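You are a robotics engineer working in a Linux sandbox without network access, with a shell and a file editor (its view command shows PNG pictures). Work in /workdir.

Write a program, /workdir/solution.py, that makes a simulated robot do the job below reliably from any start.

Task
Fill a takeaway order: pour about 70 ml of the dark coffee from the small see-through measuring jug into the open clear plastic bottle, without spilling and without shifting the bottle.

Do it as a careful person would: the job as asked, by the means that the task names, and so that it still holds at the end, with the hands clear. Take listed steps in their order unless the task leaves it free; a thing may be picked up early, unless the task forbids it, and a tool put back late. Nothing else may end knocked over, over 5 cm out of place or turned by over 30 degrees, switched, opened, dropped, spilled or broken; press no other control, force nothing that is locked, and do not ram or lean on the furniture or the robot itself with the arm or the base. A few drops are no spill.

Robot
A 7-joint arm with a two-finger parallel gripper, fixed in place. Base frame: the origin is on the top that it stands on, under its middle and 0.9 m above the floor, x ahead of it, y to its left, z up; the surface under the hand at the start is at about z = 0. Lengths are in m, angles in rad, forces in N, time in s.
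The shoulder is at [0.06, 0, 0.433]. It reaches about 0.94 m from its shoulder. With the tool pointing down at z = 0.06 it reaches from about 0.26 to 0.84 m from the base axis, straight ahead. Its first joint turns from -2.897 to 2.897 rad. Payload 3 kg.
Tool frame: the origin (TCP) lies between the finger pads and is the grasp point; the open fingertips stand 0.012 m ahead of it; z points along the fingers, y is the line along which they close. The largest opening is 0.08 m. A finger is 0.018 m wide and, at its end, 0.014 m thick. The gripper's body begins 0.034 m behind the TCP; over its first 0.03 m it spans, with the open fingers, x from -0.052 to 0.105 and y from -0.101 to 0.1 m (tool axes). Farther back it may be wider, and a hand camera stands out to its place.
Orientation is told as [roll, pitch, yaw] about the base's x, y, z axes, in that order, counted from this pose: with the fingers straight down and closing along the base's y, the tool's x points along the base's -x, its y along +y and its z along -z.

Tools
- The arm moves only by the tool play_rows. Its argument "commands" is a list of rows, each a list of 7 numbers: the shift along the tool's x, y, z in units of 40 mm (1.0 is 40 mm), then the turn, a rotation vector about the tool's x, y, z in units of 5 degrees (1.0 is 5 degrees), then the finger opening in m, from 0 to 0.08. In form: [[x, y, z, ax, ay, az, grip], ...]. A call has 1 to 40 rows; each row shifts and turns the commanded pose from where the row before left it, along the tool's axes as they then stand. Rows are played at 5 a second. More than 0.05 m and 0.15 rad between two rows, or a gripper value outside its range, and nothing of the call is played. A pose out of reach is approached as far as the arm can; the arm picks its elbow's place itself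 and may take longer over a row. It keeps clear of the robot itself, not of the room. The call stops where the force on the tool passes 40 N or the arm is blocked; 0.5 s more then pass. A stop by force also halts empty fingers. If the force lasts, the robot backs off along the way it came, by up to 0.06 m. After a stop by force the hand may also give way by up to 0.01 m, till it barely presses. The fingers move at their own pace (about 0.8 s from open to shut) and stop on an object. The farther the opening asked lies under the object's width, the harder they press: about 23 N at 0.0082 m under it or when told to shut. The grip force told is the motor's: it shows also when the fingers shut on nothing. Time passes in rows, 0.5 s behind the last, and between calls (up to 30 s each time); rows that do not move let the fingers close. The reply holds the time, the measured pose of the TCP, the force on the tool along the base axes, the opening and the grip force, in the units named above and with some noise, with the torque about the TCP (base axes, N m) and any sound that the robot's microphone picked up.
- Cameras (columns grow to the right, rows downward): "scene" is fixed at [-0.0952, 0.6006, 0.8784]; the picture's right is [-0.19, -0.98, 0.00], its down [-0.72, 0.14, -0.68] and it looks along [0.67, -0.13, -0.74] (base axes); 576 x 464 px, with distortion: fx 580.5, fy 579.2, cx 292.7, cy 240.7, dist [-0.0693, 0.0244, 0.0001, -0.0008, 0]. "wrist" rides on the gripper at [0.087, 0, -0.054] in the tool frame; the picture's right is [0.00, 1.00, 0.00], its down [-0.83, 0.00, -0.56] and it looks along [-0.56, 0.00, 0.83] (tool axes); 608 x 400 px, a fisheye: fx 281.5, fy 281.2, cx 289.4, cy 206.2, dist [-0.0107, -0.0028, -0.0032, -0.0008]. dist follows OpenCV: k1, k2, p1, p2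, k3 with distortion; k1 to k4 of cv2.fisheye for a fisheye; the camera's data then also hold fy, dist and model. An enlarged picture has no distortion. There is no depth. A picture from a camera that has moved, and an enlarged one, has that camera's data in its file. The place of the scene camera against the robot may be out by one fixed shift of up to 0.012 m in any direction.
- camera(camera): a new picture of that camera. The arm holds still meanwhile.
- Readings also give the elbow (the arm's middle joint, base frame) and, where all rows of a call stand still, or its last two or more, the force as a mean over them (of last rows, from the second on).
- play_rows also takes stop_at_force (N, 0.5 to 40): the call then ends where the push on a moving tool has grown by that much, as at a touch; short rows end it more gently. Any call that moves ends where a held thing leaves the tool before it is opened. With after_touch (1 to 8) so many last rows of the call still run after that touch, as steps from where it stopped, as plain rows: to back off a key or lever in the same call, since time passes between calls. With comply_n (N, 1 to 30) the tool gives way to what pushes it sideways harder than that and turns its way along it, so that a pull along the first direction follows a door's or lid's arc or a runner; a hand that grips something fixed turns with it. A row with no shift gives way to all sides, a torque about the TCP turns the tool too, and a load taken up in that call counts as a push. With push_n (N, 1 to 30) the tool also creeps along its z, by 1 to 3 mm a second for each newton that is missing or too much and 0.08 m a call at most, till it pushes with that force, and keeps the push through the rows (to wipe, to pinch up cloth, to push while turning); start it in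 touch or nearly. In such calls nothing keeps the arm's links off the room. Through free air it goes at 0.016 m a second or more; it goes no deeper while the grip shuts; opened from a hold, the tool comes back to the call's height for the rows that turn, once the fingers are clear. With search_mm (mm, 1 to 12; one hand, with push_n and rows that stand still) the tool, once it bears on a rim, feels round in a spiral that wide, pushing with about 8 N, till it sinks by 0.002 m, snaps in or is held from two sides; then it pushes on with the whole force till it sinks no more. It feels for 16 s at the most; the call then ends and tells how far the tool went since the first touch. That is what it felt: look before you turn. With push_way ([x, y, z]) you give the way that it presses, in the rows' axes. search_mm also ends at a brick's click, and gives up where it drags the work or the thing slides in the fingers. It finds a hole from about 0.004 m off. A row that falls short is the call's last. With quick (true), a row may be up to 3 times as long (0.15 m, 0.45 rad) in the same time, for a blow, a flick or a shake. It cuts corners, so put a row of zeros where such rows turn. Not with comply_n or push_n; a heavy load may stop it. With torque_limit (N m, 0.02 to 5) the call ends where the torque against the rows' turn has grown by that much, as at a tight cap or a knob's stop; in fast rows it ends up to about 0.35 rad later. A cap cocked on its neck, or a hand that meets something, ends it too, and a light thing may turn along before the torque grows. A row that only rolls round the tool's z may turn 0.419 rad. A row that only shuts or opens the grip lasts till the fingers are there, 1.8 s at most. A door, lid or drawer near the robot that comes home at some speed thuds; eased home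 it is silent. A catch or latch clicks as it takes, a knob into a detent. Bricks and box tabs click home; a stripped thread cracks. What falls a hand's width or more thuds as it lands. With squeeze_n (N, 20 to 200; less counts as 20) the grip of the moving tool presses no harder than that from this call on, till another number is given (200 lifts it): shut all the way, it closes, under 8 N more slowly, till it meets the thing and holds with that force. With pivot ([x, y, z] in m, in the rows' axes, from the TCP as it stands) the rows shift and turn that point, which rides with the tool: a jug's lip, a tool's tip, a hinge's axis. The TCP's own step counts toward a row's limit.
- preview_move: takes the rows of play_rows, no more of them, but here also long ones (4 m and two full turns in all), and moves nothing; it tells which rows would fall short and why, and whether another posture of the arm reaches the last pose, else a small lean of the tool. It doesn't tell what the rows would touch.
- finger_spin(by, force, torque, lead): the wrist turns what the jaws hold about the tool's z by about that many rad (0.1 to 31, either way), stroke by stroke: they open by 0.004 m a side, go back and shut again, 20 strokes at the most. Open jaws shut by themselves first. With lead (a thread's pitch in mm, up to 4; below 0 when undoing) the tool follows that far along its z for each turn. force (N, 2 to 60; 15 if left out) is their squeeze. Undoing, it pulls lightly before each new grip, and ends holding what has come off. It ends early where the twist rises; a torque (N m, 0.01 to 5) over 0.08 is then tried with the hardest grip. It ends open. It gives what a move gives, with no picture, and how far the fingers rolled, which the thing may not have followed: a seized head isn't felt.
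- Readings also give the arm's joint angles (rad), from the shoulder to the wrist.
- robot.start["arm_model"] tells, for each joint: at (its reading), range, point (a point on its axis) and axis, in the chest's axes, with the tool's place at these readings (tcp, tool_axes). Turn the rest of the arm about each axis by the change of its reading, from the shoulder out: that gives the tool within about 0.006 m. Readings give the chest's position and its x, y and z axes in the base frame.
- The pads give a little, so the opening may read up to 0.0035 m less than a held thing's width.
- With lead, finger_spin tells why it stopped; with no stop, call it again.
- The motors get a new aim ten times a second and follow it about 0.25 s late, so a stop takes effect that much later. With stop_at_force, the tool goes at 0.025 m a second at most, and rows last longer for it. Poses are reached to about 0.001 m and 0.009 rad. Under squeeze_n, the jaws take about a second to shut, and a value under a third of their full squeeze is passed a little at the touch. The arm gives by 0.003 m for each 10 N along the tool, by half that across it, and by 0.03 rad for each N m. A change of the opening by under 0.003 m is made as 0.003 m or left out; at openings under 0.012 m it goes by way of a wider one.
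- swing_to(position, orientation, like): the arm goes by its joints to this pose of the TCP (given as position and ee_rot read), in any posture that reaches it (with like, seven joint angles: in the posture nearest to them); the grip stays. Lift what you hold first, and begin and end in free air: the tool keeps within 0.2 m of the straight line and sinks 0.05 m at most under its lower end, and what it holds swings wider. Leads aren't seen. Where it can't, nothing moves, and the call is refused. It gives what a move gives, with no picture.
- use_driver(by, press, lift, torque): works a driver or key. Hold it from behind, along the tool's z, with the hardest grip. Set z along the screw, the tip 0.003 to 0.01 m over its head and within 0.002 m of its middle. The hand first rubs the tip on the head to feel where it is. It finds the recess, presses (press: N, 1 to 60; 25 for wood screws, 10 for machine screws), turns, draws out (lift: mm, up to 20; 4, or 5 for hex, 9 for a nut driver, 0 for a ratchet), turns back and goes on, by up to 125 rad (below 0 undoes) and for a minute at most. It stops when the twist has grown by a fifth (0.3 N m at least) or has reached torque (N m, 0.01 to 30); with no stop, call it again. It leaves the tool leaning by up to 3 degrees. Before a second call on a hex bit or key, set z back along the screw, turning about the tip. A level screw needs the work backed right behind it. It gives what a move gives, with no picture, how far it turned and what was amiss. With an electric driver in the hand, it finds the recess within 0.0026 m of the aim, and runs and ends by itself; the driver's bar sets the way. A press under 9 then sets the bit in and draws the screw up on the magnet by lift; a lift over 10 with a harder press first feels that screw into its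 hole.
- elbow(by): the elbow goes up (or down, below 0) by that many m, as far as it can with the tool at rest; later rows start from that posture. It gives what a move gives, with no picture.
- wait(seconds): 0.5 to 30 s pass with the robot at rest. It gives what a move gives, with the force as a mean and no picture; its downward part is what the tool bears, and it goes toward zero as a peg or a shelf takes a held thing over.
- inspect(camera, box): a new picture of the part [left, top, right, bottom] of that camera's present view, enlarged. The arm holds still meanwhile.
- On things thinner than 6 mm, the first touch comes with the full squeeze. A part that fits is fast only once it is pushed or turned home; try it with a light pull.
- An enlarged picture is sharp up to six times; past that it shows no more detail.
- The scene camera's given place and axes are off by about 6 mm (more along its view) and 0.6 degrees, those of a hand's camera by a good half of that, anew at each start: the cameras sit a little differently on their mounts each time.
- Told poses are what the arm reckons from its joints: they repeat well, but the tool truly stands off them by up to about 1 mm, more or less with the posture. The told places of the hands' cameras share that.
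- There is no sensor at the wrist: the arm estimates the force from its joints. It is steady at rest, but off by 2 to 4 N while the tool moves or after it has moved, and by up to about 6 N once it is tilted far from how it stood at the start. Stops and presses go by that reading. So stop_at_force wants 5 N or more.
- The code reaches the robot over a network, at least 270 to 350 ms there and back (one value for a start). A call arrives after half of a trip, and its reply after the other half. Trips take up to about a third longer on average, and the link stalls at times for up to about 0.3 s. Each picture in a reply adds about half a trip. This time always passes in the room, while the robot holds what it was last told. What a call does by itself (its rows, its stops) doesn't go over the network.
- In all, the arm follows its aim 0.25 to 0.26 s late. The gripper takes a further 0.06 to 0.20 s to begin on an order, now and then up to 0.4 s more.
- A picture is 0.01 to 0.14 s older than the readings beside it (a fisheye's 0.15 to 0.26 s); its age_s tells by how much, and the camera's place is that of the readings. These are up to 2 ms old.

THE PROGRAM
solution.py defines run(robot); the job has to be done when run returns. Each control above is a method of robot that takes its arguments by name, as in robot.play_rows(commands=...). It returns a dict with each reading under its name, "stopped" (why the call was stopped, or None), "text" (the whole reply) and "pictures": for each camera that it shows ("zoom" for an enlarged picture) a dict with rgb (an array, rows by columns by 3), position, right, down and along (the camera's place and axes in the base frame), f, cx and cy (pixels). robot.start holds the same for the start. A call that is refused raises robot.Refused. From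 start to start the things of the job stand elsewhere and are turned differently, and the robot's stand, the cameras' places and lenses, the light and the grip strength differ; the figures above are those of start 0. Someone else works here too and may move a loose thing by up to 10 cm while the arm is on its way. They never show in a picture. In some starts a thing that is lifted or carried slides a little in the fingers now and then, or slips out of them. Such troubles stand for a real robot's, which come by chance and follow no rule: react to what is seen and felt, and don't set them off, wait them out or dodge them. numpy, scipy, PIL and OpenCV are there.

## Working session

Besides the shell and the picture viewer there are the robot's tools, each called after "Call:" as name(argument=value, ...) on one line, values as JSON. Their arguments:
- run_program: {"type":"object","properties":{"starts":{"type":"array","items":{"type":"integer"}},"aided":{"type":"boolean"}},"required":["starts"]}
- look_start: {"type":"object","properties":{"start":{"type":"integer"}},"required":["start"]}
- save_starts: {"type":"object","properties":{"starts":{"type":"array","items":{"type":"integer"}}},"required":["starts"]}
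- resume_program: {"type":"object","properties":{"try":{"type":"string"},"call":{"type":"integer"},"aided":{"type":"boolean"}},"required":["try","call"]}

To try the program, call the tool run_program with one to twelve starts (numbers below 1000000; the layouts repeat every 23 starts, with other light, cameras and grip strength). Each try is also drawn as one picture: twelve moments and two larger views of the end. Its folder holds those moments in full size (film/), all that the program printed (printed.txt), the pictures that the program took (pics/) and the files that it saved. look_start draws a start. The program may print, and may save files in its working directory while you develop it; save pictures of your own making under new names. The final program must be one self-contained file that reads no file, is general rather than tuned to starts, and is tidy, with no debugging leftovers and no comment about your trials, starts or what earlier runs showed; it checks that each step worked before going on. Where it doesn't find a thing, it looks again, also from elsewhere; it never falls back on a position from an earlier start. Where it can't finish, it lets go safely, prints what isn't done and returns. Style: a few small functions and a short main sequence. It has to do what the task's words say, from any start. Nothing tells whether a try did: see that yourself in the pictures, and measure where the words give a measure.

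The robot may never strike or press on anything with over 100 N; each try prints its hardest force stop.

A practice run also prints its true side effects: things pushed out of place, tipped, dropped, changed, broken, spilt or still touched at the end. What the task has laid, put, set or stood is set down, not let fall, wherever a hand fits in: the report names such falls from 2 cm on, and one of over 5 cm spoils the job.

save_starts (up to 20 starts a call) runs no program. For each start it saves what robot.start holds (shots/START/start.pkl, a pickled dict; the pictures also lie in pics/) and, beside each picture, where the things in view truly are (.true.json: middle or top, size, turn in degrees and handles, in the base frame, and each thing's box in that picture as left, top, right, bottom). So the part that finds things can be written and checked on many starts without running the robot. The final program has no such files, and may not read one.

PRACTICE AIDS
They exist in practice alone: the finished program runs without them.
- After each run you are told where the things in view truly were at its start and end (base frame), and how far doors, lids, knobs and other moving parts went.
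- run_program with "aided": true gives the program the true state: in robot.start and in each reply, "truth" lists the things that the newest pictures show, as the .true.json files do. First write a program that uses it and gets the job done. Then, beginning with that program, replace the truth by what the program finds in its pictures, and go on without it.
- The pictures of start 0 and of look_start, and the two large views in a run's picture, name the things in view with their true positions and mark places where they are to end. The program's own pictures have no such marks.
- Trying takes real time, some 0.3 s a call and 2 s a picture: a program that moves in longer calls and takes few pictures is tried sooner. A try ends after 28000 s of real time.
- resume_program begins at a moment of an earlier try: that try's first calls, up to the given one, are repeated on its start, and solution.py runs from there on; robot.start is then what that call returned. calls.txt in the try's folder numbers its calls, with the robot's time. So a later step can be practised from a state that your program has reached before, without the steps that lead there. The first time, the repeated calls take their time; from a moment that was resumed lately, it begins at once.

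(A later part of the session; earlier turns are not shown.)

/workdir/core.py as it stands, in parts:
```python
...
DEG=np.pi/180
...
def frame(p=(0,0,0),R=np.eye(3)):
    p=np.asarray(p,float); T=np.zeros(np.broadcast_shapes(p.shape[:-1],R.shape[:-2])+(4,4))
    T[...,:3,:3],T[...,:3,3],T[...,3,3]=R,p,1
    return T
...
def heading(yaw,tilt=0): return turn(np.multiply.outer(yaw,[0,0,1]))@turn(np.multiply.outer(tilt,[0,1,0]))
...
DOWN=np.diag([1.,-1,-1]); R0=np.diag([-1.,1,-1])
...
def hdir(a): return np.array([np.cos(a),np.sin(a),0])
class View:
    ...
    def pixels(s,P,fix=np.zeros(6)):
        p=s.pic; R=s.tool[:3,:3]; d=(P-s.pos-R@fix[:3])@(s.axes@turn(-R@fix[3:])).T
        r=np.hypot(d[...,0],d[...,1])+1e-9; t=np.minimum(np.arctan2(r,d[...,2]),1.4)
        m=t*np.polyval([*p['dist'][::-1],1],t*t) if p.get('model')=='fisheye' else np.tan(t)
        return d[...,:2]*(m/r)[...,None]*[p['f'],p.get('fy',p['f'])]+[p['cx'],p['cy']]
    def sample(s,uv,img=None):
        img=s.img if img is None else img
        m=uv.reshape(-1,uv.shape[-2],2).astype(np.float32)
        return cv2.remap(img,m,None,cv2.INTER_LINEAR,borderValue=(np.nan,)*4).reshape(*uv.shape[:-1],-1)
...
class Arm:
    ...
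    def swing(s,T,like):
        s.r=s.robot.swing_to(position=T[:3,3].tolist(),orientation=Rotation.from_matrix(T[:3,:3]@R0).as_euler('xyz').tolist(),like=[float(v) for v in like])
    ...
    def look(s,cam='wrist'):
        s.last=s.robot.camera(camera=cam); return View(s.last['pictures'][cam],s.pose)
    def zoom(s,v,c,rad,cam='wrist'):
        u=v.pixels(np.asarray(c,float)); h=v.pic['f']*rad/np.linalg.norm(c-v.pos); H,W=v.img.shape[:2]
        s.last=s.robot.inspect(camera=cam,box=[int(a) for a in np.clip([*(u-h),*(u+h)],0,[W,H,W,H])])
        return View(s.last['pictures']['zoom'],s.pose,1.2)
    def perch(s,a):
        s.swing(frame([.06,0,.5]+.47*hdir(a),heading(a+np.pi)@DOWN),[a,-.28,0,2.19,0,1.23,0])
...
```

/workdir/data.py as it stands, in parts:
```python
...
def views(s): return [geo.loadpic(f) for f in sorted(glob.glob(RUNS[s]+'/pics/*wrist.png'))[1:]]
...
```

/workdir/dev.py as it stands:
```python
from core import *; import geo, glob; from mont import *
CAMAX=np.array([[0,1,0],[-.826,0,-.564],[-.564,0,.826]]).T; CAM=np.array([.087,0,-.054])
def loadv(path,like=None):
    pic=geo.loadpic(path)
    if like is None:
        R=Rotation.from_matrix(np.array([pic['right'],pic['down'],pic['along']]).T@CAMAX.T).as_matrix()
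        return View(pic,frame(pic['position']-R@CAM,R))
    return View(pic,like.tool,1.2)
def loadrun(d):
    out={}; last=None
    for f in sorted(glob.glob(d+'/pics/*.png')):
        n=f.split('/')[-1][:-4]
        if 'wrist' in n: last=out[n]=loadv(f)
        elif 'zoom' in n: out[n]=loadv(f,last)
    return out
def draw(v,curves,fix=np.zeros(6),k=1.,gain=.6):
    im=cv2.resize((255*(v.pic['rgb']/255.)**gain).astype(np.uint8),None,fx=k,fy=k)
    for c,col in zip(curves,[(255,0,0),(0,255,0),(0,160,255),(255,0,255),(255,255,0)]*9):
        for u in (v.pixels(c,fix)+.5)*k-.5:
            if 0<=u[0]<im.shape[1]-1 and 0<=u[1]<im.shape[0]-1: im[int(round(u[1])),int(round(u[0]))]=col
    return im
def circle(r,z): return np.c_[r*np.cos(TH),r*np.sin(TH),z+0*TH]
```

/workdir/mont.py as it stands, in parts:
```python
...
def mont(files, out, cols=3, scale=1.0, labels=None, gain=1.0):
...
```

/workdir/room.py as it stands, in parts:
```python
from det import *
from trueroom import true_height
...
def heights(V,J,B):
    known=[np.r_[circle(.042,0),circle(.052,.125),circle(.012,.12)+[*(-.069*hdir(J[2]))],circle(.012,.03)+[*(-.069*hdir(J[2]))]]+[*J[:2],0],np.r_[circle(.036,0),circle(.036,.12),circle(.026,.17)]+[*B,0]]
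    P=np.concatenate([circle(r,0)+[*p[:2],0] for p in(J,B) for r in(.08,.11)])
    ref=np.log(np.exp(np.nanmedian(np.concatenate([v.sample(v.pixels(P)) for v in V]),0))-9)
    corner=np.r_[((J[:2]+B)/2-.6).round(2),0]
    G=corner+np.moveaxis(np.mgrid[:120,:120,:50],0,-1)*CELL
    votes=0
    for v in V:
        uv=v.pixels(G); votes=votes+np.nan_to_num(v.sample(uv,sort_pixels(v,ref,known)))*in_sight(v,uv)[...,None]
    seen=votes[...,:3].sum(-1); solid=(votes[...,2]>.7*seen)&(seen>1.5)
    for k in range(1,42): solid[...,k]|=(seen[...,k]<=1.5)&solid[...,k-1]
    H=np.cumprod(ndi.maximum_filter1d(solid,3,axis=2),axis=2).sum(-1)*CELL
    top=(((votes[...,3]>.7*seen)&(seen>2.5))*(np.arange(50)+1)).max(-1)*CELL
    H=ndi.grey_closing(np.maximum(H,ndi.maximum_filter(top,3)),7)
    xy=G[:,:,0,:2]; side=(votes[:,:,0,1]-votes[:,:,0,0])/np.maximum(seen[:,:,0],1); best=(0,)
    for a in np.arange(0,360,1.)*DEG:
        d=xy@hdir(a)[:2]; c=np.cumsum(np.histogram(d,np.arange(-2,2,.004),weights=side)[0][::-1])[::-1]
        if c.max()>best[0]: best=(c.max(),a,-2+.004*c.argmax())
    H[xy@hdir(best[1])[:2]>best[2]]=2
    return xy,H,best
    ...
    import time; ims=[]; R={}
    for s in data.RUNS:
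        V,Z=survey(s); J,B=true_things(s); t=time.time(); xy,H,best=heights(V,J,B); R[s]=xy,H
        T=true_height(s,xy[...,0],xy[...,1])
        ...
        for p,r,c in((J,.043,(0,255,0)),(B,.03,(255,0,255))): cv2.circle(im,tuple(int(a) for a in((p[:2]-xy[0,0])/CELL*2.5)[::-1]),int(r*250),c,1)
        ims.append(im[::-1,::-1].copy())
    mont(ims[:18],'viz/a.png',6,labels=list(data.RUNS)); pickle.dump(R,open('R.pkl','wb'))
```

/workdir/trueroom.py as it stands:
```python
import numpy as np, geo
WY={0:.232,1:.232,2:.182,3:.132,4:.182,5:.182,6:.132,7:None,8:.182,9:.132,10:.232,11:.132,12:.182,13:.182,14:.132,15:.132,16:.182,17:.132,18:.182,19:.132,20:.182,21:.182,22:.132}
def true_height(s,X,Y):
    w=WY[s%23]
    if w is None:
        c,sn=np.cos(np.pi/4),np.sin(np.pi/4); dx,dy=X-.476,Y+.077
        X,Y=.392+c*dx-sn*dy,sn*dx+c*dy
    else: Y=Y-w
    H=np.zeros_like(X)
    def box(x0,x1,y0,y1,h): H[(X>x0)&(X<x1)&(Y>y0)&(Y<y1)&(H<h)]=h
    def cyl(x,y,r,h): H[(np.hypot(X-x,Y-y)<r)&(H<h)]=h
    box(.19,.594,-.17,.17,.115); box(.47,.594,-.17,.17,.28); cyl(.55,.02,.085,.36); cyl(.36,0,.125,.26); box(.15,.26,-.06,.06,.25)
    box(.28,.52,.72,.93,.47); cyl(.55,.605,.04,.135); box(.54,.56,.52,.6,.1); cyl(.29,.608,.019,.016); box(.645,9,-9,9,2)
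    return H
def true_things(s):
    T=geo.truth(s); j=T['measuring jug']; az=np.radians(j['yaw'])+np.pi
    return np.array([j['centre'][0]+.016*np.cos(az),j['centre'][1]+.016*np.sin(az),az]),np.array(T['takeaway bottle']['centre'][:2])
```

View /workdir/viz/a.png

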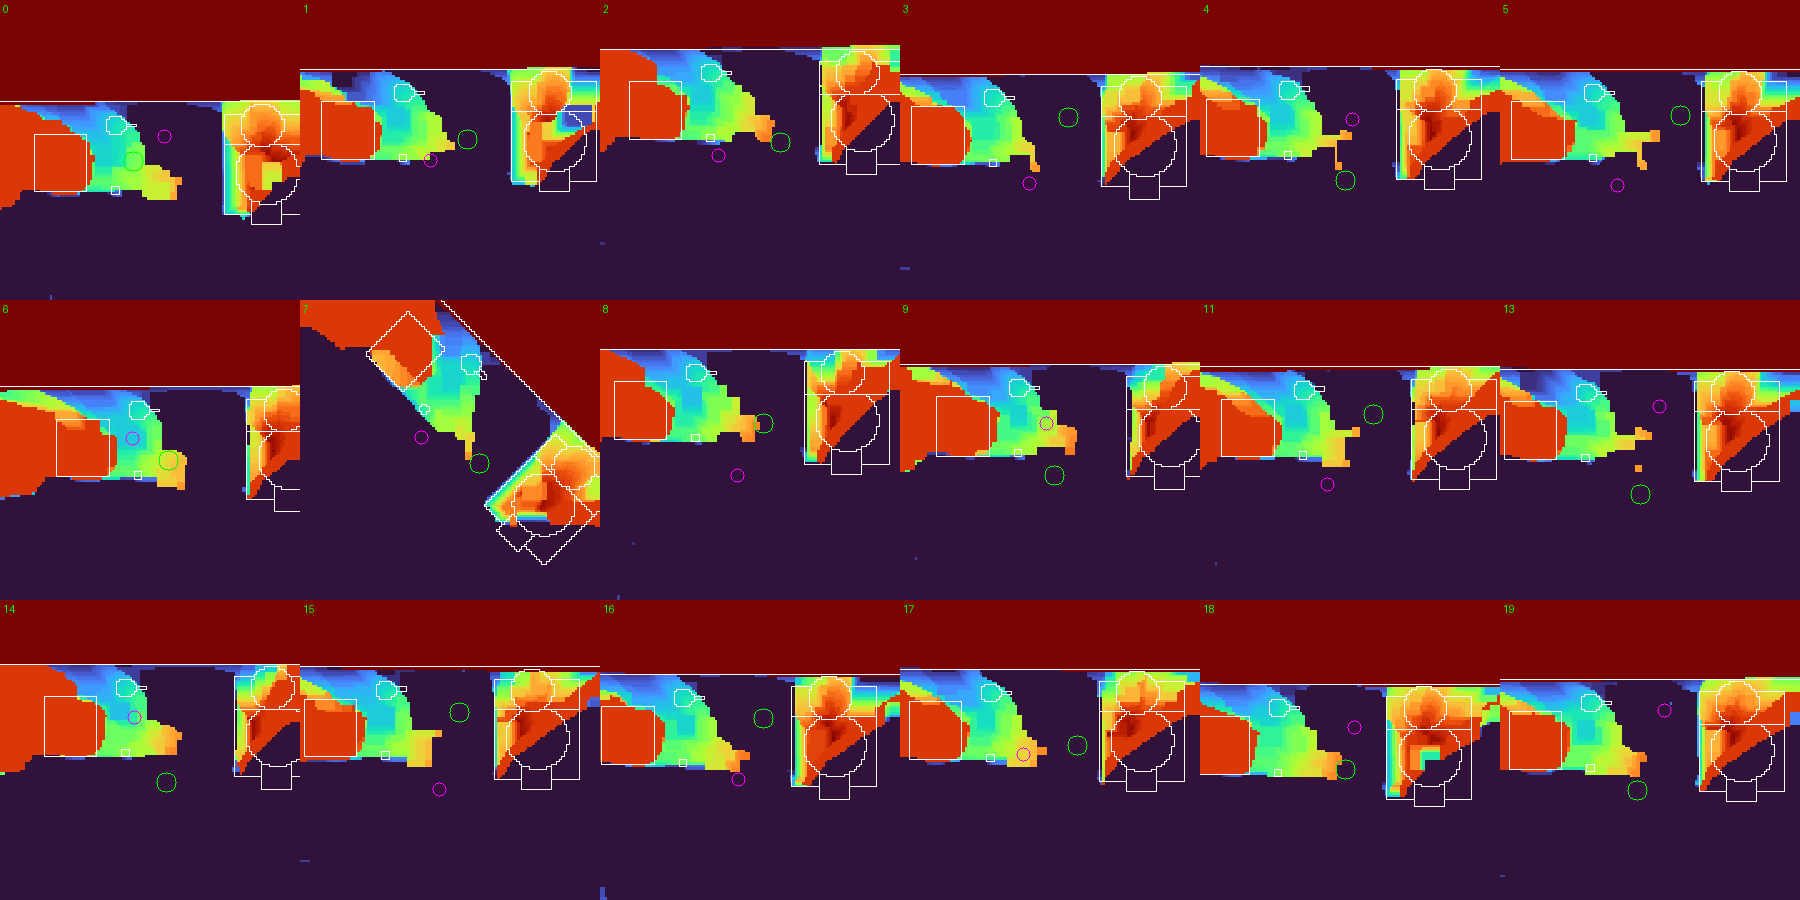

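```bash
cd /workdir && cat > find.py <<'EOF'
STRIDE=18*DEG; STEP=.0025
XY=np.stack(np.meshgrid(*[np.arange(-.4,1.05,STEP)]*2,indexing='ij'),-1)
def bearing(p): return np.arctan2(p[1],p[0]-.06)
def in_sight(v,uv):
    du,dv=np.moveaxis(uv-[v.pic['cx'],v.pic['cy']],-1,0)
    return (np.hypot(du,dv)<295)&(uv[...,1]>2)&(uv[...,1]<np.where((abs(du)>55)&(abs(du)<200),283,345))
def layer(v,z,weights):
    uv=v.pixels(np.dstack([XY,np.full(XY.shape[:2],z)]))
    return np.where(in_sight(v,uv),v.sample(uv)@np.float32(weights),np.nan)
def around(im,r):
    return np.array([cv2.warpAffine(im,np.float32([[1,0,r*np.sin(a)/STEP],[0,1,r*np.cos(a)/STEP]]),im.shape[::-1],borderValue=np.nan) for a in np.arange(16)*np.pi/8])
def cues(v):
    def milky(z,r0,r1,full):
        b=layer(v,z,[-1,0,1]); return np.clip((around(b,r0)-around(b,r1))/full,-1,1).mean(0)
    g=layer(v,.152,[1/3]*3)
    ring=np.clip((np.minimum(around(g,.0123),around(g,.0243))-around(g,.0183))/.1,-.3,1).mean(0)
    c=np.stack([milky(.121,.04,.05,.05),milky(.03,.028,.046,.08),ring,(milky(.04,.022,.038,.06)+milky(.1,.022,.038,.06))/2])
    return ndi.maximum_filter(np.nan_to_num(c,nan=-9),(1,2,2))+0*c
def spot(C):
    c=np.maximum(np.nansum(C,0)/np.maximum(np.isfinite(C).sum(0),2.5),0)
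    maps=np.sqrt(c[0]*c[1]),np.sqrt(c[2]*c[3])
    return [(XY.reshape(-1,2)[m.argmax()],m.max()) for m in maps]
EOF
cat > exp.py <<'EOF'
def run(robot):
    arm=Arm(robot); st=robot.start; sc=st['pictures']['scene']
    aim=np.array(sc['position'])-np.array(sc['along'])*sc['position'][2]/sc['along'][2]
    centre=(bearing(aim)+bearing(st['position']))/2; views={}; C=[]
    for spread in (2,2):
        mid=round(centre/STRIDE)
        for k in range(mid-spread,mid+spread+1):
            if k in views: continue
            try: arm.perch(k*STRIDE)
            except robot.Refused as e: print(k,str(e)[:80]); continue
            views[k]=arm.look(); C.append(cues(views[k]))
        if not C: return
        (j,sj),(b,sb)=spot(C); centre=(bearing(j)+bearing(b))/2
        print(len(C),j.round(3),round(sj,2),b.round(3),round(sb,2))
    arm.perch(centre); v=arm.look(); arm.zoom(v,np.r_[j,.075],.1); arm.zoom(v,np.r_[b,.1],.09)
    a=centre
    arm.swing(frame([.06,0,.5]+.63*hdir(a),heading(a,-28*DEG)@DOWN),[a,.3,0,1.5,0,1.5,-np.pi]); print(arm.r['joint angles'])
    v=arm.look(); arm.zoom(v,np.r_[j,.075],.1); arm.zoom(v,np.r_[b,.1],.09)
EOF
cat core.py find.py exp.py > solution.py
```

```text
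(no output)
```

Call:
run_program(starts=[46,52,53,66,68], aided=true)

```text
start 46: the program ran to its end; ended at 25 s after 18 calls; force stops 0; side effects: none; picture: runs/012_start46/film.png
truly, at the start (base frame, m): measuring jug middle [0.397, 0.777, 0.061], turned 177.0 degrees; takeaway bottle middle [0.515, 0.65, 0.084], turned -141.0 degrees; waffle iron lid middle [0.361, 0.232, 0.227], turned to -0.0 degrees (shut 0.0, open 86.0); waffle heat dial middle [0.182, 0.331, 0.064], turned to 0.0 degrees (shut 0.0, open 210.0); steel dish middle [0.552, 0.252, 0.3], turned -90.0 degrees; butter lump middle [0.547, 0.229, 0.31], turned -90.0 degrees; pastry brush middle [0.587, 0.293, 0.319], turned 12.0 degrees; waffle iron middle [0.392, 0.232, 0.14], turned -90.0 degrees
truly, at the end (base frame, m): measuring jug middle [0.397, 0.777, 0.061], turned 177.0 degrees; takeaway bottle middle [0.515, 0.65, 0.084], turned -141.0 degrees; pastry brush middle [0.587, 0.293, 0.319], turned 12.0 degrees; steel dish middle [0.552, 0.252, 0.3], turned -90.0 degrees; butter lump middle [0.547, 0.229, 0.31], turned -90.0 degrees; waffle iron lid middle [0.361, 0.232, 0.227], turned to -0.0 degrees (shut 0.0, open 86.0)
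truly, parts that move: waffle iron lid turns from 0 (shut) to 86 (open) degrees: -0 at the start, -0 to -0 on the way, -0 at the end; waffle heat dial turns from 0 (shut) to 210 (open) degrees: 0 at the start, 0 to 0 on the way, 0 at the end
5 [0.41 0.77] 0.7 [0.513 0.648] 0.55
5 [0.41 0.77] 0.7 [0.513 0.648] 0.55
[1.162, -0.014, -0.11, 2.075, -0.003, 0.592, -3.143]

start 52: the program ran to its end; ended at 33 s after 22 calls; force stops 0; side effects: none; picture: runs/012_start52/film.png
truly, at the start (base frame, m): measuring jug middle [0.343, 0.626, 0.061], turned -173.0 degrees; takeaway bottle middle [0.446, 0.771, 0.084], turned -170.0 degrees; waffle iron lid middle [0.361, 0.132, 0.227], turned to -0.0 degrees (shut 0.0, open 86.0); pastry brush middle [0.587, 0.193, 0.319], turned 12.0 degrees; steel dish middle [0.552, 0.152, 0.3], turned -90.0 degrees; butter lump middle [0.547, 0.129, 0.31], turned -90.0 degrees; waffle iron middle [0.392, 0.132, 0.14], turned -90.0 degrees; waffle heat dial middle [0.182, 0.231, 0.064], turned to 0.0 degrees (shut 0.0, open 210.0)
truly, at the end (base frame, m): measuring jug middle [0.343, 0.626, 0.061], turned -173.0 degrees; takeaway bottle middle [0.446, 0.771, 0.084], turned -170.0 degrees; blender lid middle [0.406, 0.957, 0.428], turned -90.0 degrees; blender hood middle [0.389, 0.957, 0.395], turned to -0.0 degrees (shut 0.0, open 98.0)
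truly, parts that move: waffle iron lid turns from 0 (shut) to 86 (open) degrees: -0 at the start, -0 to -0 on the way, -0 at the end; waffle heat dial turns from 0 (shut) to 210 (open) degrees: 0 at the start, 0 to 0 on the way, 0 at the end; blender hood turns from 0 (shut) to 98 (open) degrees: -0 at the start, -0 to -0 on the way, -0 at the end
5 [0.358 0.628] 0.83 [0.448 0.773] 0.38
7 [0.358 0.628] 0.81 [0.445 0.773] 0.42
[1.232, -0.016, -0.115, 2.079, -0.002, 0.586, -3.142]

start 53: the program ran to its end; ended at 33 s after 22 calls; force stops 0; side effects: none; picture: runs/012_start53/film.png
truly, at the start (base frame, m): measuring jug middle [0.612, 0.212, 0.061], turned 176.0 degrees; takeaway bottle middle [0.728, 0.443, 0.084], turned 143.0 degrees; waffle iron lid middle [0.455, -0.056, 0.227], turned to -0.0 degrees (shut 0.0, open 86.0); butter lump middle [0.584, -0.189, 0.31], turned -135.0 degrees; steel dish middle [0.604, -0.177, 0.3], turned -135.0 degrees; pastry brush middle [0.658, -0.172, 0.319], turned -33.0 degrees; waffle iron middle [0.476, -0.077, 0.14], turned -135.0 degrees; tongs middle [0.259, -0.16, 0.015], turned -45.0 degrees; waffle heat dial middle [0.398, 0.141, 0.064], turned to 0.0 degrees (shut 0.0, open 210.0)
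truly, at the end (base frame, m): measuring jug middle [0.612, 0.212, 0.061], turned 176.0 degrees; takeaway bottle middle [0.728, 0.443, 0.084], turned 143.0 degrees
truly, parts that move: waffle iron lid turns from 0 (shut) to 86 (open) degrees: -0 at the start, -0 to -0 on the way, -0 at the end; waffle heat dial turns from 0 (shut) to 210 (open) degrees: 0 at the start, 0 to 0 on the way, 0 at the end
5 [0.623 0.208] 0.85 [0.72 0.44] 0.55
7 [0.625 0.208] 0.86 [0.725 0.438] 0.56
[0.641, -0.016, -0.171, 2.079, -0.007, 0.588, -3.133]

start 66: the program ran to its end; ended at 31 s after 20 calls; force stops 0; side effects: none; picture: runs/012_start66/film.png
truly, at the start (base frame, m): measuring jug middle [0.174, 0.49, 0.061], turned -61.0 degrees; takeaway bottle middle [0.194, 0.802, 0.084], turned 21.0 degrees; pastry brush middle [0.587, 0.243, 0.319], turned 12.0 degrees; butter lump middle [0.547, 0.179, 0.31], turned -90.0 degrees; steel dish middle [0.552, 0.202, 0.3], turned -90.0 degrees; waffle iron lid middle [0.361, 0.182, 0.227], turned to -0.0 degrees (shut 0.0, open 86.0); waffle iron middle [0.392, 0.182, 0.14], turned -90.0 degrees; waffle heat dial middle [0.182, 0.281, 0.064], turned to 0.0 degrees (shut 0.0, open 210.0)
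truly, at the end (base frame, m): measuring jug middle [0.174, 0.49, 0.061], turned -61.0 degrees; takeaway bottle middle [0.194, 0.802, 0.084], turned 21.0 degrees
truly, parts that move: waffle iron lid turns from 0 (shut) to 86 (open) degrees: -0 at the start, -0 to -0 on the way, -0 at the end; waffle heat dial turns from 0 (shut) to 210 (open) degrees: 0 at the start, 0 to 0 on the way, 0 at the end
5 [0.168 0.5  ] 0.9 [0.195 0.795] 0.61
6 [0.168 0.5  ] 0.91 [0.195 0.795] 0.61
[1.524, -0.014, -0.141, 2.077, -0.005, 0.59, -3.138]

start 68: the program ran to its end; ended at 33 s after 20 calls; force stops 0; side effects: none; picture: runs/012_start68/film.png
truly, at the start (base frame, m): measuring jug middle [0.201, 0.541, 0.061], turned 36.0 degrees; takeaway bottle middle [0.594, 0.58, 0.084], turned 95.0 degrees; waffle heat dial middle [0.182, 0.231, 0.064], turned to 0.0 degrees (shut 0.0, open 210.0)
truly, at the end (base frame, m): measuring jug middle [0.201, 0.541, 0.061], turned 36.0 degrees; takeaway bottle middle [0.594, 0.58, 0.084], turned 95.0 degrees; blender lid middle [0.406, 0.957, 0.428], turned -90.0 degrees; blender hood middle [0.389, 0.957, 0.395], turned to -0.0 degrees (shut 0.0, open 98.0)
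truly, parts that move: waffle heat dial turns from 0 (shut) to 210 (open) degrees: 0 at the start, 0 to 0 on the way, 0 at the end; waffle iron lid turns from 0 (shut) to 86 (open) degrees: -0 at the start, -0 to -0 on the way, -0 at the end; blender hood turns from 0 (shut) to 98 (open) degrees: -0 at the start, -0 to -0 on the way, -0 at the end
5 [0.183 0.533] 0.96 [0.593 0.583] 0.78
6 [0.183 0.533] 0.94 [0.59  0.583] 0.75
[1.192, -0.016, -0.103, 2.08, -0.002, 0.586, -3.14]
```

```bash
cd /workdir && cat > data2.py <<'EOF'
from dev import *
import glob,re,pickle
from trueroom import true_things,true_height
RUNS={int(d.split('start')[1]):d for d in sorted(glob.glob('runs/01[2-4]_start*'))}
def survey(s):
    V=loadrun(RUNS[s]); return [v for k,v in V.items() if 'wrist' in k],[v for k,v in V.items() if 'zoom' in k]
def truth(s): return true_things(s%23)
EOF
python - <<'EOF'
s=open('/workdir/room.py').read()
s=s.replace("from det import *","from data2 import *").replace("data.RUNS","RUNS").replace("true_things(s)","truth(s)")
s=s.replace("(votes[...,3]>.7*seen)&(seen>2.5)","(votes[...,3]>seen-.7)&(seen>3.5)")
s=s.replace("ims.append(im[::-1,::-1].copy())","ims.append(im[::-1,::-1].copy()); pics.append((255*(cv2.resize(V[-1].pic['rgb'],None,fx=.6,fy=.6)/255)**.6).astype(np.uint8))").replace("ims=[];","ims=[]; pics=[];").replace("mont(ims[:18],'viz/a.png',6,labels=list(RUNS))","mont(ims[:5]+pics[:5],'viz/a.png',5,labels=list(RUNS)*2)")
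open('/workdir/room.py','w').write(s)
EOF
python room.py
```

```text
46 1 0.656 0.8; 52 359 0.632 0.9; 53 317 0.668 0.9; 66 1 0.652 0.8; 68 2 0.66 0.8; 
```

View /workdir/viz/a.png

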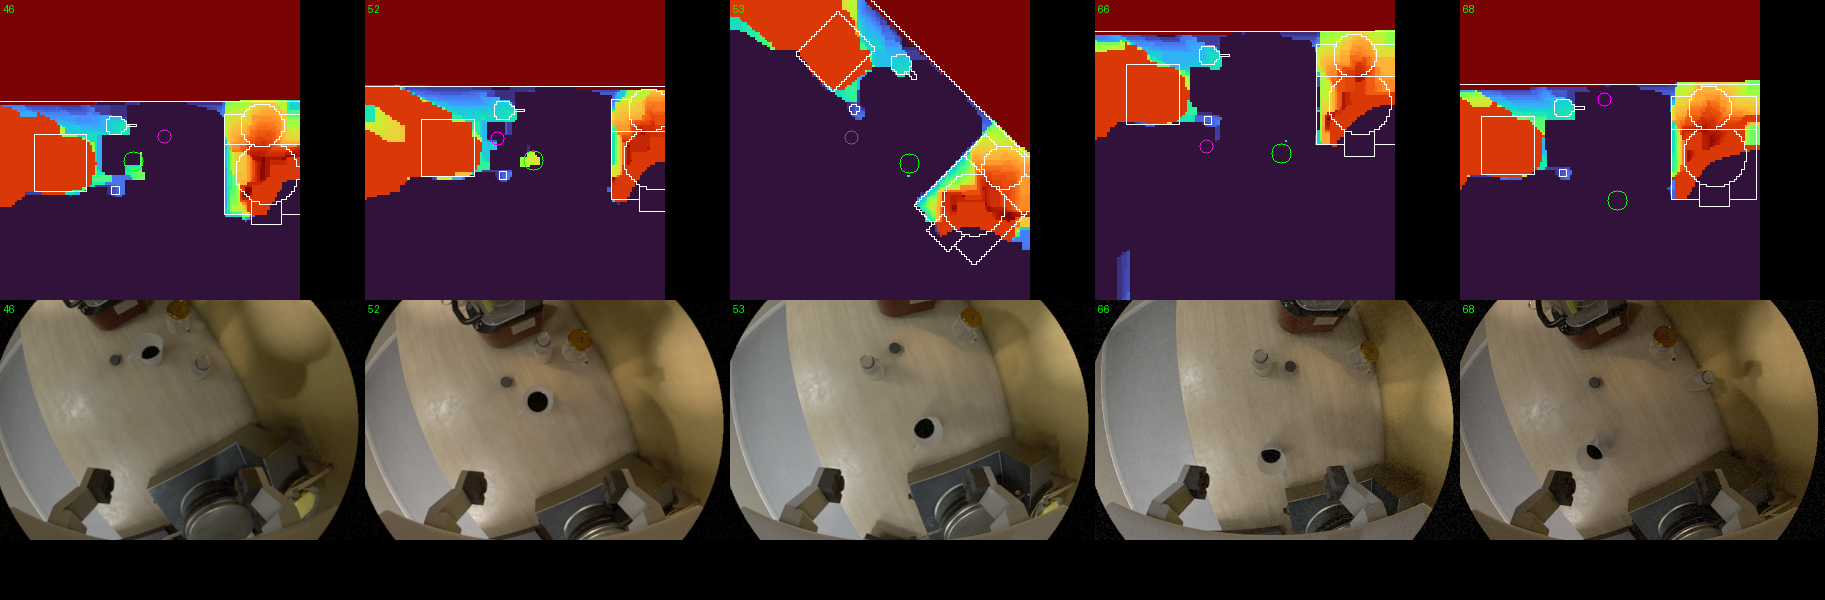

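Call:
run_program(starts=[47,48,49,50,51,54,55,56,57], aided=true)

```text
start 47: the program ran to its end; ended at 28 s after 22 calls; force stops 0; side effects: none; picture: runs/013_start47/film.png
truly, at the start (base frame, m): measuring jug middle [0.366, 0.607, 0.061], turned 106.0 degrees; takeaway bottle middle [0.288, 0.738, 0.084], turned -118.0 degrees; butter lump middle [0.547, 0.229, 0.31], turned -90.0 degrees; steel dish middle [0.552, 0.252, 0.3], turned -90.0 degrees; pastry brush middle [0.587, 0.293, 0.319], turned 12.0 degrees; waffle iron lid middle [0.361, 0.232, 0.227], turned to -0.0 degrees (shut 0.0, open 86.0); waffle iron middle [0.392, 0.232, 0.14], turned -90.0 degrees
truly, at the end (base frame, m): measuring jug middle [0.366, 0.607, 0.061], turned 106.0 degrees; takeaway bottle middle [0.288, 0.738, 0.084], turned -118.0 degrees; pastry brush middle [0.587, 0.293, 0.319], turned 12.0 degrees; waffle iron lid middle [0.361, 0.232, 0.227], turned to -0.0 degrees (shut 0.0, open 86.0)
truly, parts that move: waffle iron lid turns from 0 (shut) to 86 (open) degrees: -0 at the start, -0 to -0 on the way, -0 at the end
5 [0.373 0.59 ] 0.83 [0.29 0.74] 0.74
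7 [0.373 0.59 ] 0.81 [0.293 0.74 ] 0.73
[1.278, -0.016, -0.101, 2.08, -0.005, 0.585, -3.14]

start 48: the program ran to its end; ended at 26 s after 20 calls; force stops 0; side effects: none; picture: runs/013_start48/film.png
truly, at the start (base frame, m): measuring jug middle [0.295, 0.52, 0.061], turned 3.0 degrees; takeaway bottle middle [0.226, 0.766, 0.084], turned -88.0 degrees; waffle iron lid middle [0.361, 0.182, 0.227], turned to -0.0 degrees (shut 0.0, open 86.0); waffle heat dial middle [0.182, 0.281, 0.064], turned to 0.0 degrees (shut 0.0, open 210.0)
truly, at the end (base frame, m): measuring jug middle [0.295, 0.52, 0.061], turned 3.0 degrees; takeaway bottle middle [0.226, 0.766, 0.084], turned -88.0 degrees; blender hood middle [0.389, 1.007, 0.395], turned to -0.0 degrees (shut 0.0, open 98.0)
truly, parts that move: waffle iron lid turns from 0 (shut) to 86 (open) degrees: -0 at the start, -0 to -0 on the way, -0 at the end; waffle heat dial turns from 0 (shut) to 210 (open) degrees: 0 at the start, 0 to 0 on the way, 0 at the end; blender hood turns from 0 (shut) to 98 (open) degrees: -0 at the start, -0 to -0 on the way, -0 at the end
5 [0.283 0.513] 0.92 [0.23  0.763] 0.6
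6 [0.283 0.513] 0.91 [0.23  0.763] 0.59
[1.358, -0.016, -0.099, 2.08, -0.009, 0.588, -3.129]

start 49: the program ran to its end; ended at 31 s after 20 calls; force stops 0; side effects: none; picture: runs/013_start49/film.png
truly, at the start (base frame, m): measuring jug middle [0.469, 0.433, 0.061], turned -128.0 degrees; takeaway bottle middle [0.216, 0.604, 0.084], turned 180.0 degrees
truly, at the end (base frame, m): measuring jug middle [0.469, 0.433, 0.061], turned -128.0 degrees; takeaway bottle middle [0.216, 0.604, 0.084], turned 180.0 degrees; blender lid middle [0.406, 0.957, 0.428], turned -90.0 degrees; blender hood middle [0.389, 0.957, 0.395], turned to -0.0 degrees (shut 0.0, open 98.0)
truly, parts that move: waffle iron lid turns from 0 (shut) to 86 (open) degrees: -0 at the start, -0 to -0 on the way, -0 at the end; blender hood turns from 0 (shut) to 98 (open) degrees: -0 at the start, -0 to -0 on the way, -0 at the end
5 [0.478 0.448] 0.91 [0.215 0.608] 0.64
6 [0.478 0.448] 0.89 [0.215 0.608] 0.64
[1.173, -0.016, -0.101, 2.08, -0.002, 0.583, -3.14]

start 50: the program ran to its end; ended at 26 s after 18 calls; force stops 0; side effects: none; picture: runs/013_start50/film.png
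truly, at the start (base frame, m): measuring jug middle [0.189, 0.581, 0.061], turned 133.0 degrees; takeaway bottle middle [0.443, 0.538, 0.084], turned 73.0 degrees; waffle iron lid middle [0.361, 0.182, 0.227], turned to -0.0 degrees (shut 0.0, open 86.0); pastry brush middle [0.587, 0.243, 0.319], turned 12.0 degrees; steel dish middle [0.552, 0.202, 0.3], turned -90.0 degrees; butter lump middle [0.547, 0.179, 0.31], turned -90.0 degrees
truly, at the end (base frame, m): measuring jug middle [0.189, 0.581, 0.061], turned 133.0 degrees; takeaway bottle middle [0.443, 0.538, 0.084], turned 73.0 degrees; blender lid middle [0.406, 1.007, 0.428], turned -90.0 degrees
truly, parts that move: waffle iron lid turns from 0 (shut) to 86 (open) degrees: -0 at the start, -0 to -0 on the way, -0 at the end
5 [0.2  0.57] 0.9 [0.443 0.538] 0.79
5 [0.2  0.57] 0.9 [0.443 0.538] 0.79
[1.244, -0.014, -0.103, 2.075, -0.005, 0.593, -3.136]

start 51: the program ran to its end; ended at 25 s after 18 calls; force stops 0; side effects: none; picture: runs/013_start51/film.png
truly, at the start (base frame, m): measuring jug middle [0.472, 0.464, 0.061], turned 70.0 degrees; takeaway bottle middle [0.186, 0.7, 0.084], turned 22.0 degrees; waffle heat dial middle [0.182, 0.281, 0.064], turned to 0.0 degrees (shut 0.0, open 210.0)
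truly, at the end (base frame, m): measuring jug middle [0.472, 0.464, 0.061], turned 70.0 degrees; takeaway bottle middle [0.186, 0.7, 0.084], turned 22.0 degrees; pastry brush middle [0.587, 0.243, 0.319], turned 12.0 degrees
truly, parts that move: waffle heat dial turns from 0 (shut) to 210 (open) degrees: 0 at the start, 0 to 0 on the way, 0 at the end; waffle iron lid turns from 0 (shut) to 86 (open) degrees: -0 at the start, -0 to -0 on the way, -0 at the end
5 [0.465 0.445] 0.93 [0.188 0.695] 0.61
5 [0.465 0.445] 0.93 [0.188 0.695] 0.61
[1.222, -0.017, -0.11, 2.079, -0.005, 0.59, -3.135]

start 54: the program ran to its end; ended at 28 s after 22 calls; force stops 0; side effects: none; picture: runs/013_start54/film.png
truly, at the start (base frame, m): measuring jug middle [0.339, 0.524, 0.061], turned -166.0 degrees; takeaway bottle middle [0.146, 0.63, 0.084], turned -32.0 degrees; butter lump middle [0.547, 0.179, 0.31], turned -90.0 degrees; pastry brush middle [0.587, 0.243, 0.319], turned 12.0 degrees; steel dish middle [0.552, 0.202, 0.3], turned -90.0 degrees; waffle iron lid middle [0.361, 0.182, 0.227], turned to -0.0 degrees (shut 0.0, open 86.0); waffle iron middle [0.392, 0.182, 0.14], turned -90.0 degrees
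truly, at the end (base frame, m): measuring jug middle [0.339, 0.524, 0.061], turned -166.0 degrees; takeaway bottle middle [0.146, 0.63, 0.084], turned -32.0 degrees; blender hood middle [0.389, 1.007, 0.395], turned to -0.0 degrees (shut 0.0, open 98.0)
truly, parts that move: waffle iron lid turns from 0 (shut) to 86 (open) degrees: -0 at the start, -0 to -0 on the way, -0 at the end; blender hood turns from 0 (shut) to 98 (open) degrees: -0 at the start, -0 to -0 on the way, -0 at the end
5 [0.353 0.523] 0.92 [0.148 0.625] 0.55
7 [0.355 0.523] 0.88 [0.148 0.625] 0.6
[1.339, -0.016, -0.093, 2.079, -0.002, 0.59, -3.143]

start 55: the program ran to its end; ended at 32 s after 22 calls; force stops 0; side effects: none; picture: runs/013_start55/film.png
truly, at the start (base frame, m): measuring jug middle [0.222, 0.597, 0.061], turned -18.0 degrees; takeaway bottle middle [0.417, 0.635, 0.084], turned -136.0 degrees; pastry brush middle [0.587, 0.193, 0.319], turned 12.0 degrees; steel dish middle [0.552, 0.152, 0.3], turned -90.0 degrees; butter lump middle [0.547, 0.129, 0.31], turned -90.0 degrees; waffle iron lid middle [0.361, 0.132, 0.227], turned to -0.0 degrees (shut 0.0, open 86.0); waffle iron middle [0.392, 0.132, 0.14], turned -90.0 degrees; waffle heat dial middle [0.182, 0.231, 0.064], turned to 0.0 degrees (shut 0.0, open 210.0)
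truly, at the end (base frame, m): measuring jug middle [0.222, 0.597, 0.061], turned -18.0 degrees; takeaway bottle middle [0.417, 0.635, 0.084], turned -136.0 degrees; blender lid middle [0.406, 0.957, 0.428], turned -90.0 degrees; blender hood middle [0.389, 0.957, 0.395], turned to -0.0 degrees (shut 0.0, open 98.0)
truly, parts that move: waffle iron lid turns from 0 (shut) to 86 (open) degrees: -0 at the start, -0 to -0 on the way, -0 at the end; waffle heat dial turns from 0 (shut) to 210 (open) degrees: 0 at the start, 0 to 0 on the way, 0 at the end; blender hood turns from 0 (shut) to 98 (open) degrees: -0 at the start, -0 to -0 on the way, -0 at the end
5 [0.203 0.605] 0.79 [0.42 0.64] 0.56
7 [0.208 0.605] 0.74 [0.425 0.64 ] 0.45
[1.372, -0.012, -0.18, 2.073, 0.0, 0.595, -3.142]

start 56: the program ran to its end; ended at 29 s after 19 calls; force stops 0; side effects: none; picture: runs/013_start56/film.png
truly, at the start (base frame, m): measuring jug middle [0.399, 0.466, 0.061], turned -177.0 degrees; takeaway bottle middle [0.143, 0.691, 0.084], turned 136.0 degrees
truly, at the end (base frame, m): measuring jug middle [0.399, 0.466, 0.061], turned -177.0 degrees; takeaway bottle middle [0.143, 0.691, 0.084], turned 136.0 degrees; pastry brush middle [0.587, 0.293, 0.319], turned 12.0 degrees; waffle iron lid middle [0.361, 0.232, 0.227], turned to -0.0 degrees (shut 0.0, open 86.0)
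truly, parts that move: waffle iron lid turns from 0 (shut) to 86 (open) degrees: -0 at the start, -0 to -0 on the way, -0 at the end
7 it found no way there; nothing moved
4 [0.415 0.468] 0.89 [0.145 0.693] 0.57
5 [0.415 0.47 ] 0.85 [0.148 0.693] 0.5
[1.325, -0.014, -0.14, 2.075, -0.007, 0.592, -3.136]

start 57: the program ran to its end; ended at 29 s after 19 calls; force stops 0; side effects: none; picture: runs/013_start57/film.png
truly, at the start (base frame, m): measuring jug middle [0.479, 0.47, 0.061], turned 18.0 degrees; takeaway bottle middle [0.183, 0.649, 0.084], turned 133.0 degrees
truly, at the end (base frame, m): measuring jug middle [0.479, 0.47, 0.061], turned 18.0 degrees; takeaway bottle middle [0.183, 0.649, 0.084], turned 133.0 degrees; blender lid middle [0.406, 0.957, 0.428], turned -90.0 degrees; blender hood middle [0.389, 0.957, 0.395], turned to -0.0 degrees (shut 0.0, open 98.0)
truly, parts that move: waffle iron lid turns from 0 (shut) to 86 (open) degrees: -0 at the start, -0 to -0 on the way, -0 at the end; blender hood turns from 0 (shut) to 98 (open) degrees: -0 at the start, -0 to -0 on the way, -0 at the end
7 it found no way there; nothing moved
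4 [0.46  0.468] 0.9 [0.183 0.653] 0.6
5 [0.463 0.47 ] 0.91 [0.183 0.653] 0.55
[1.23, -0.016, -0.106, 2.08, -0.005, 0.585, -3.138]
```

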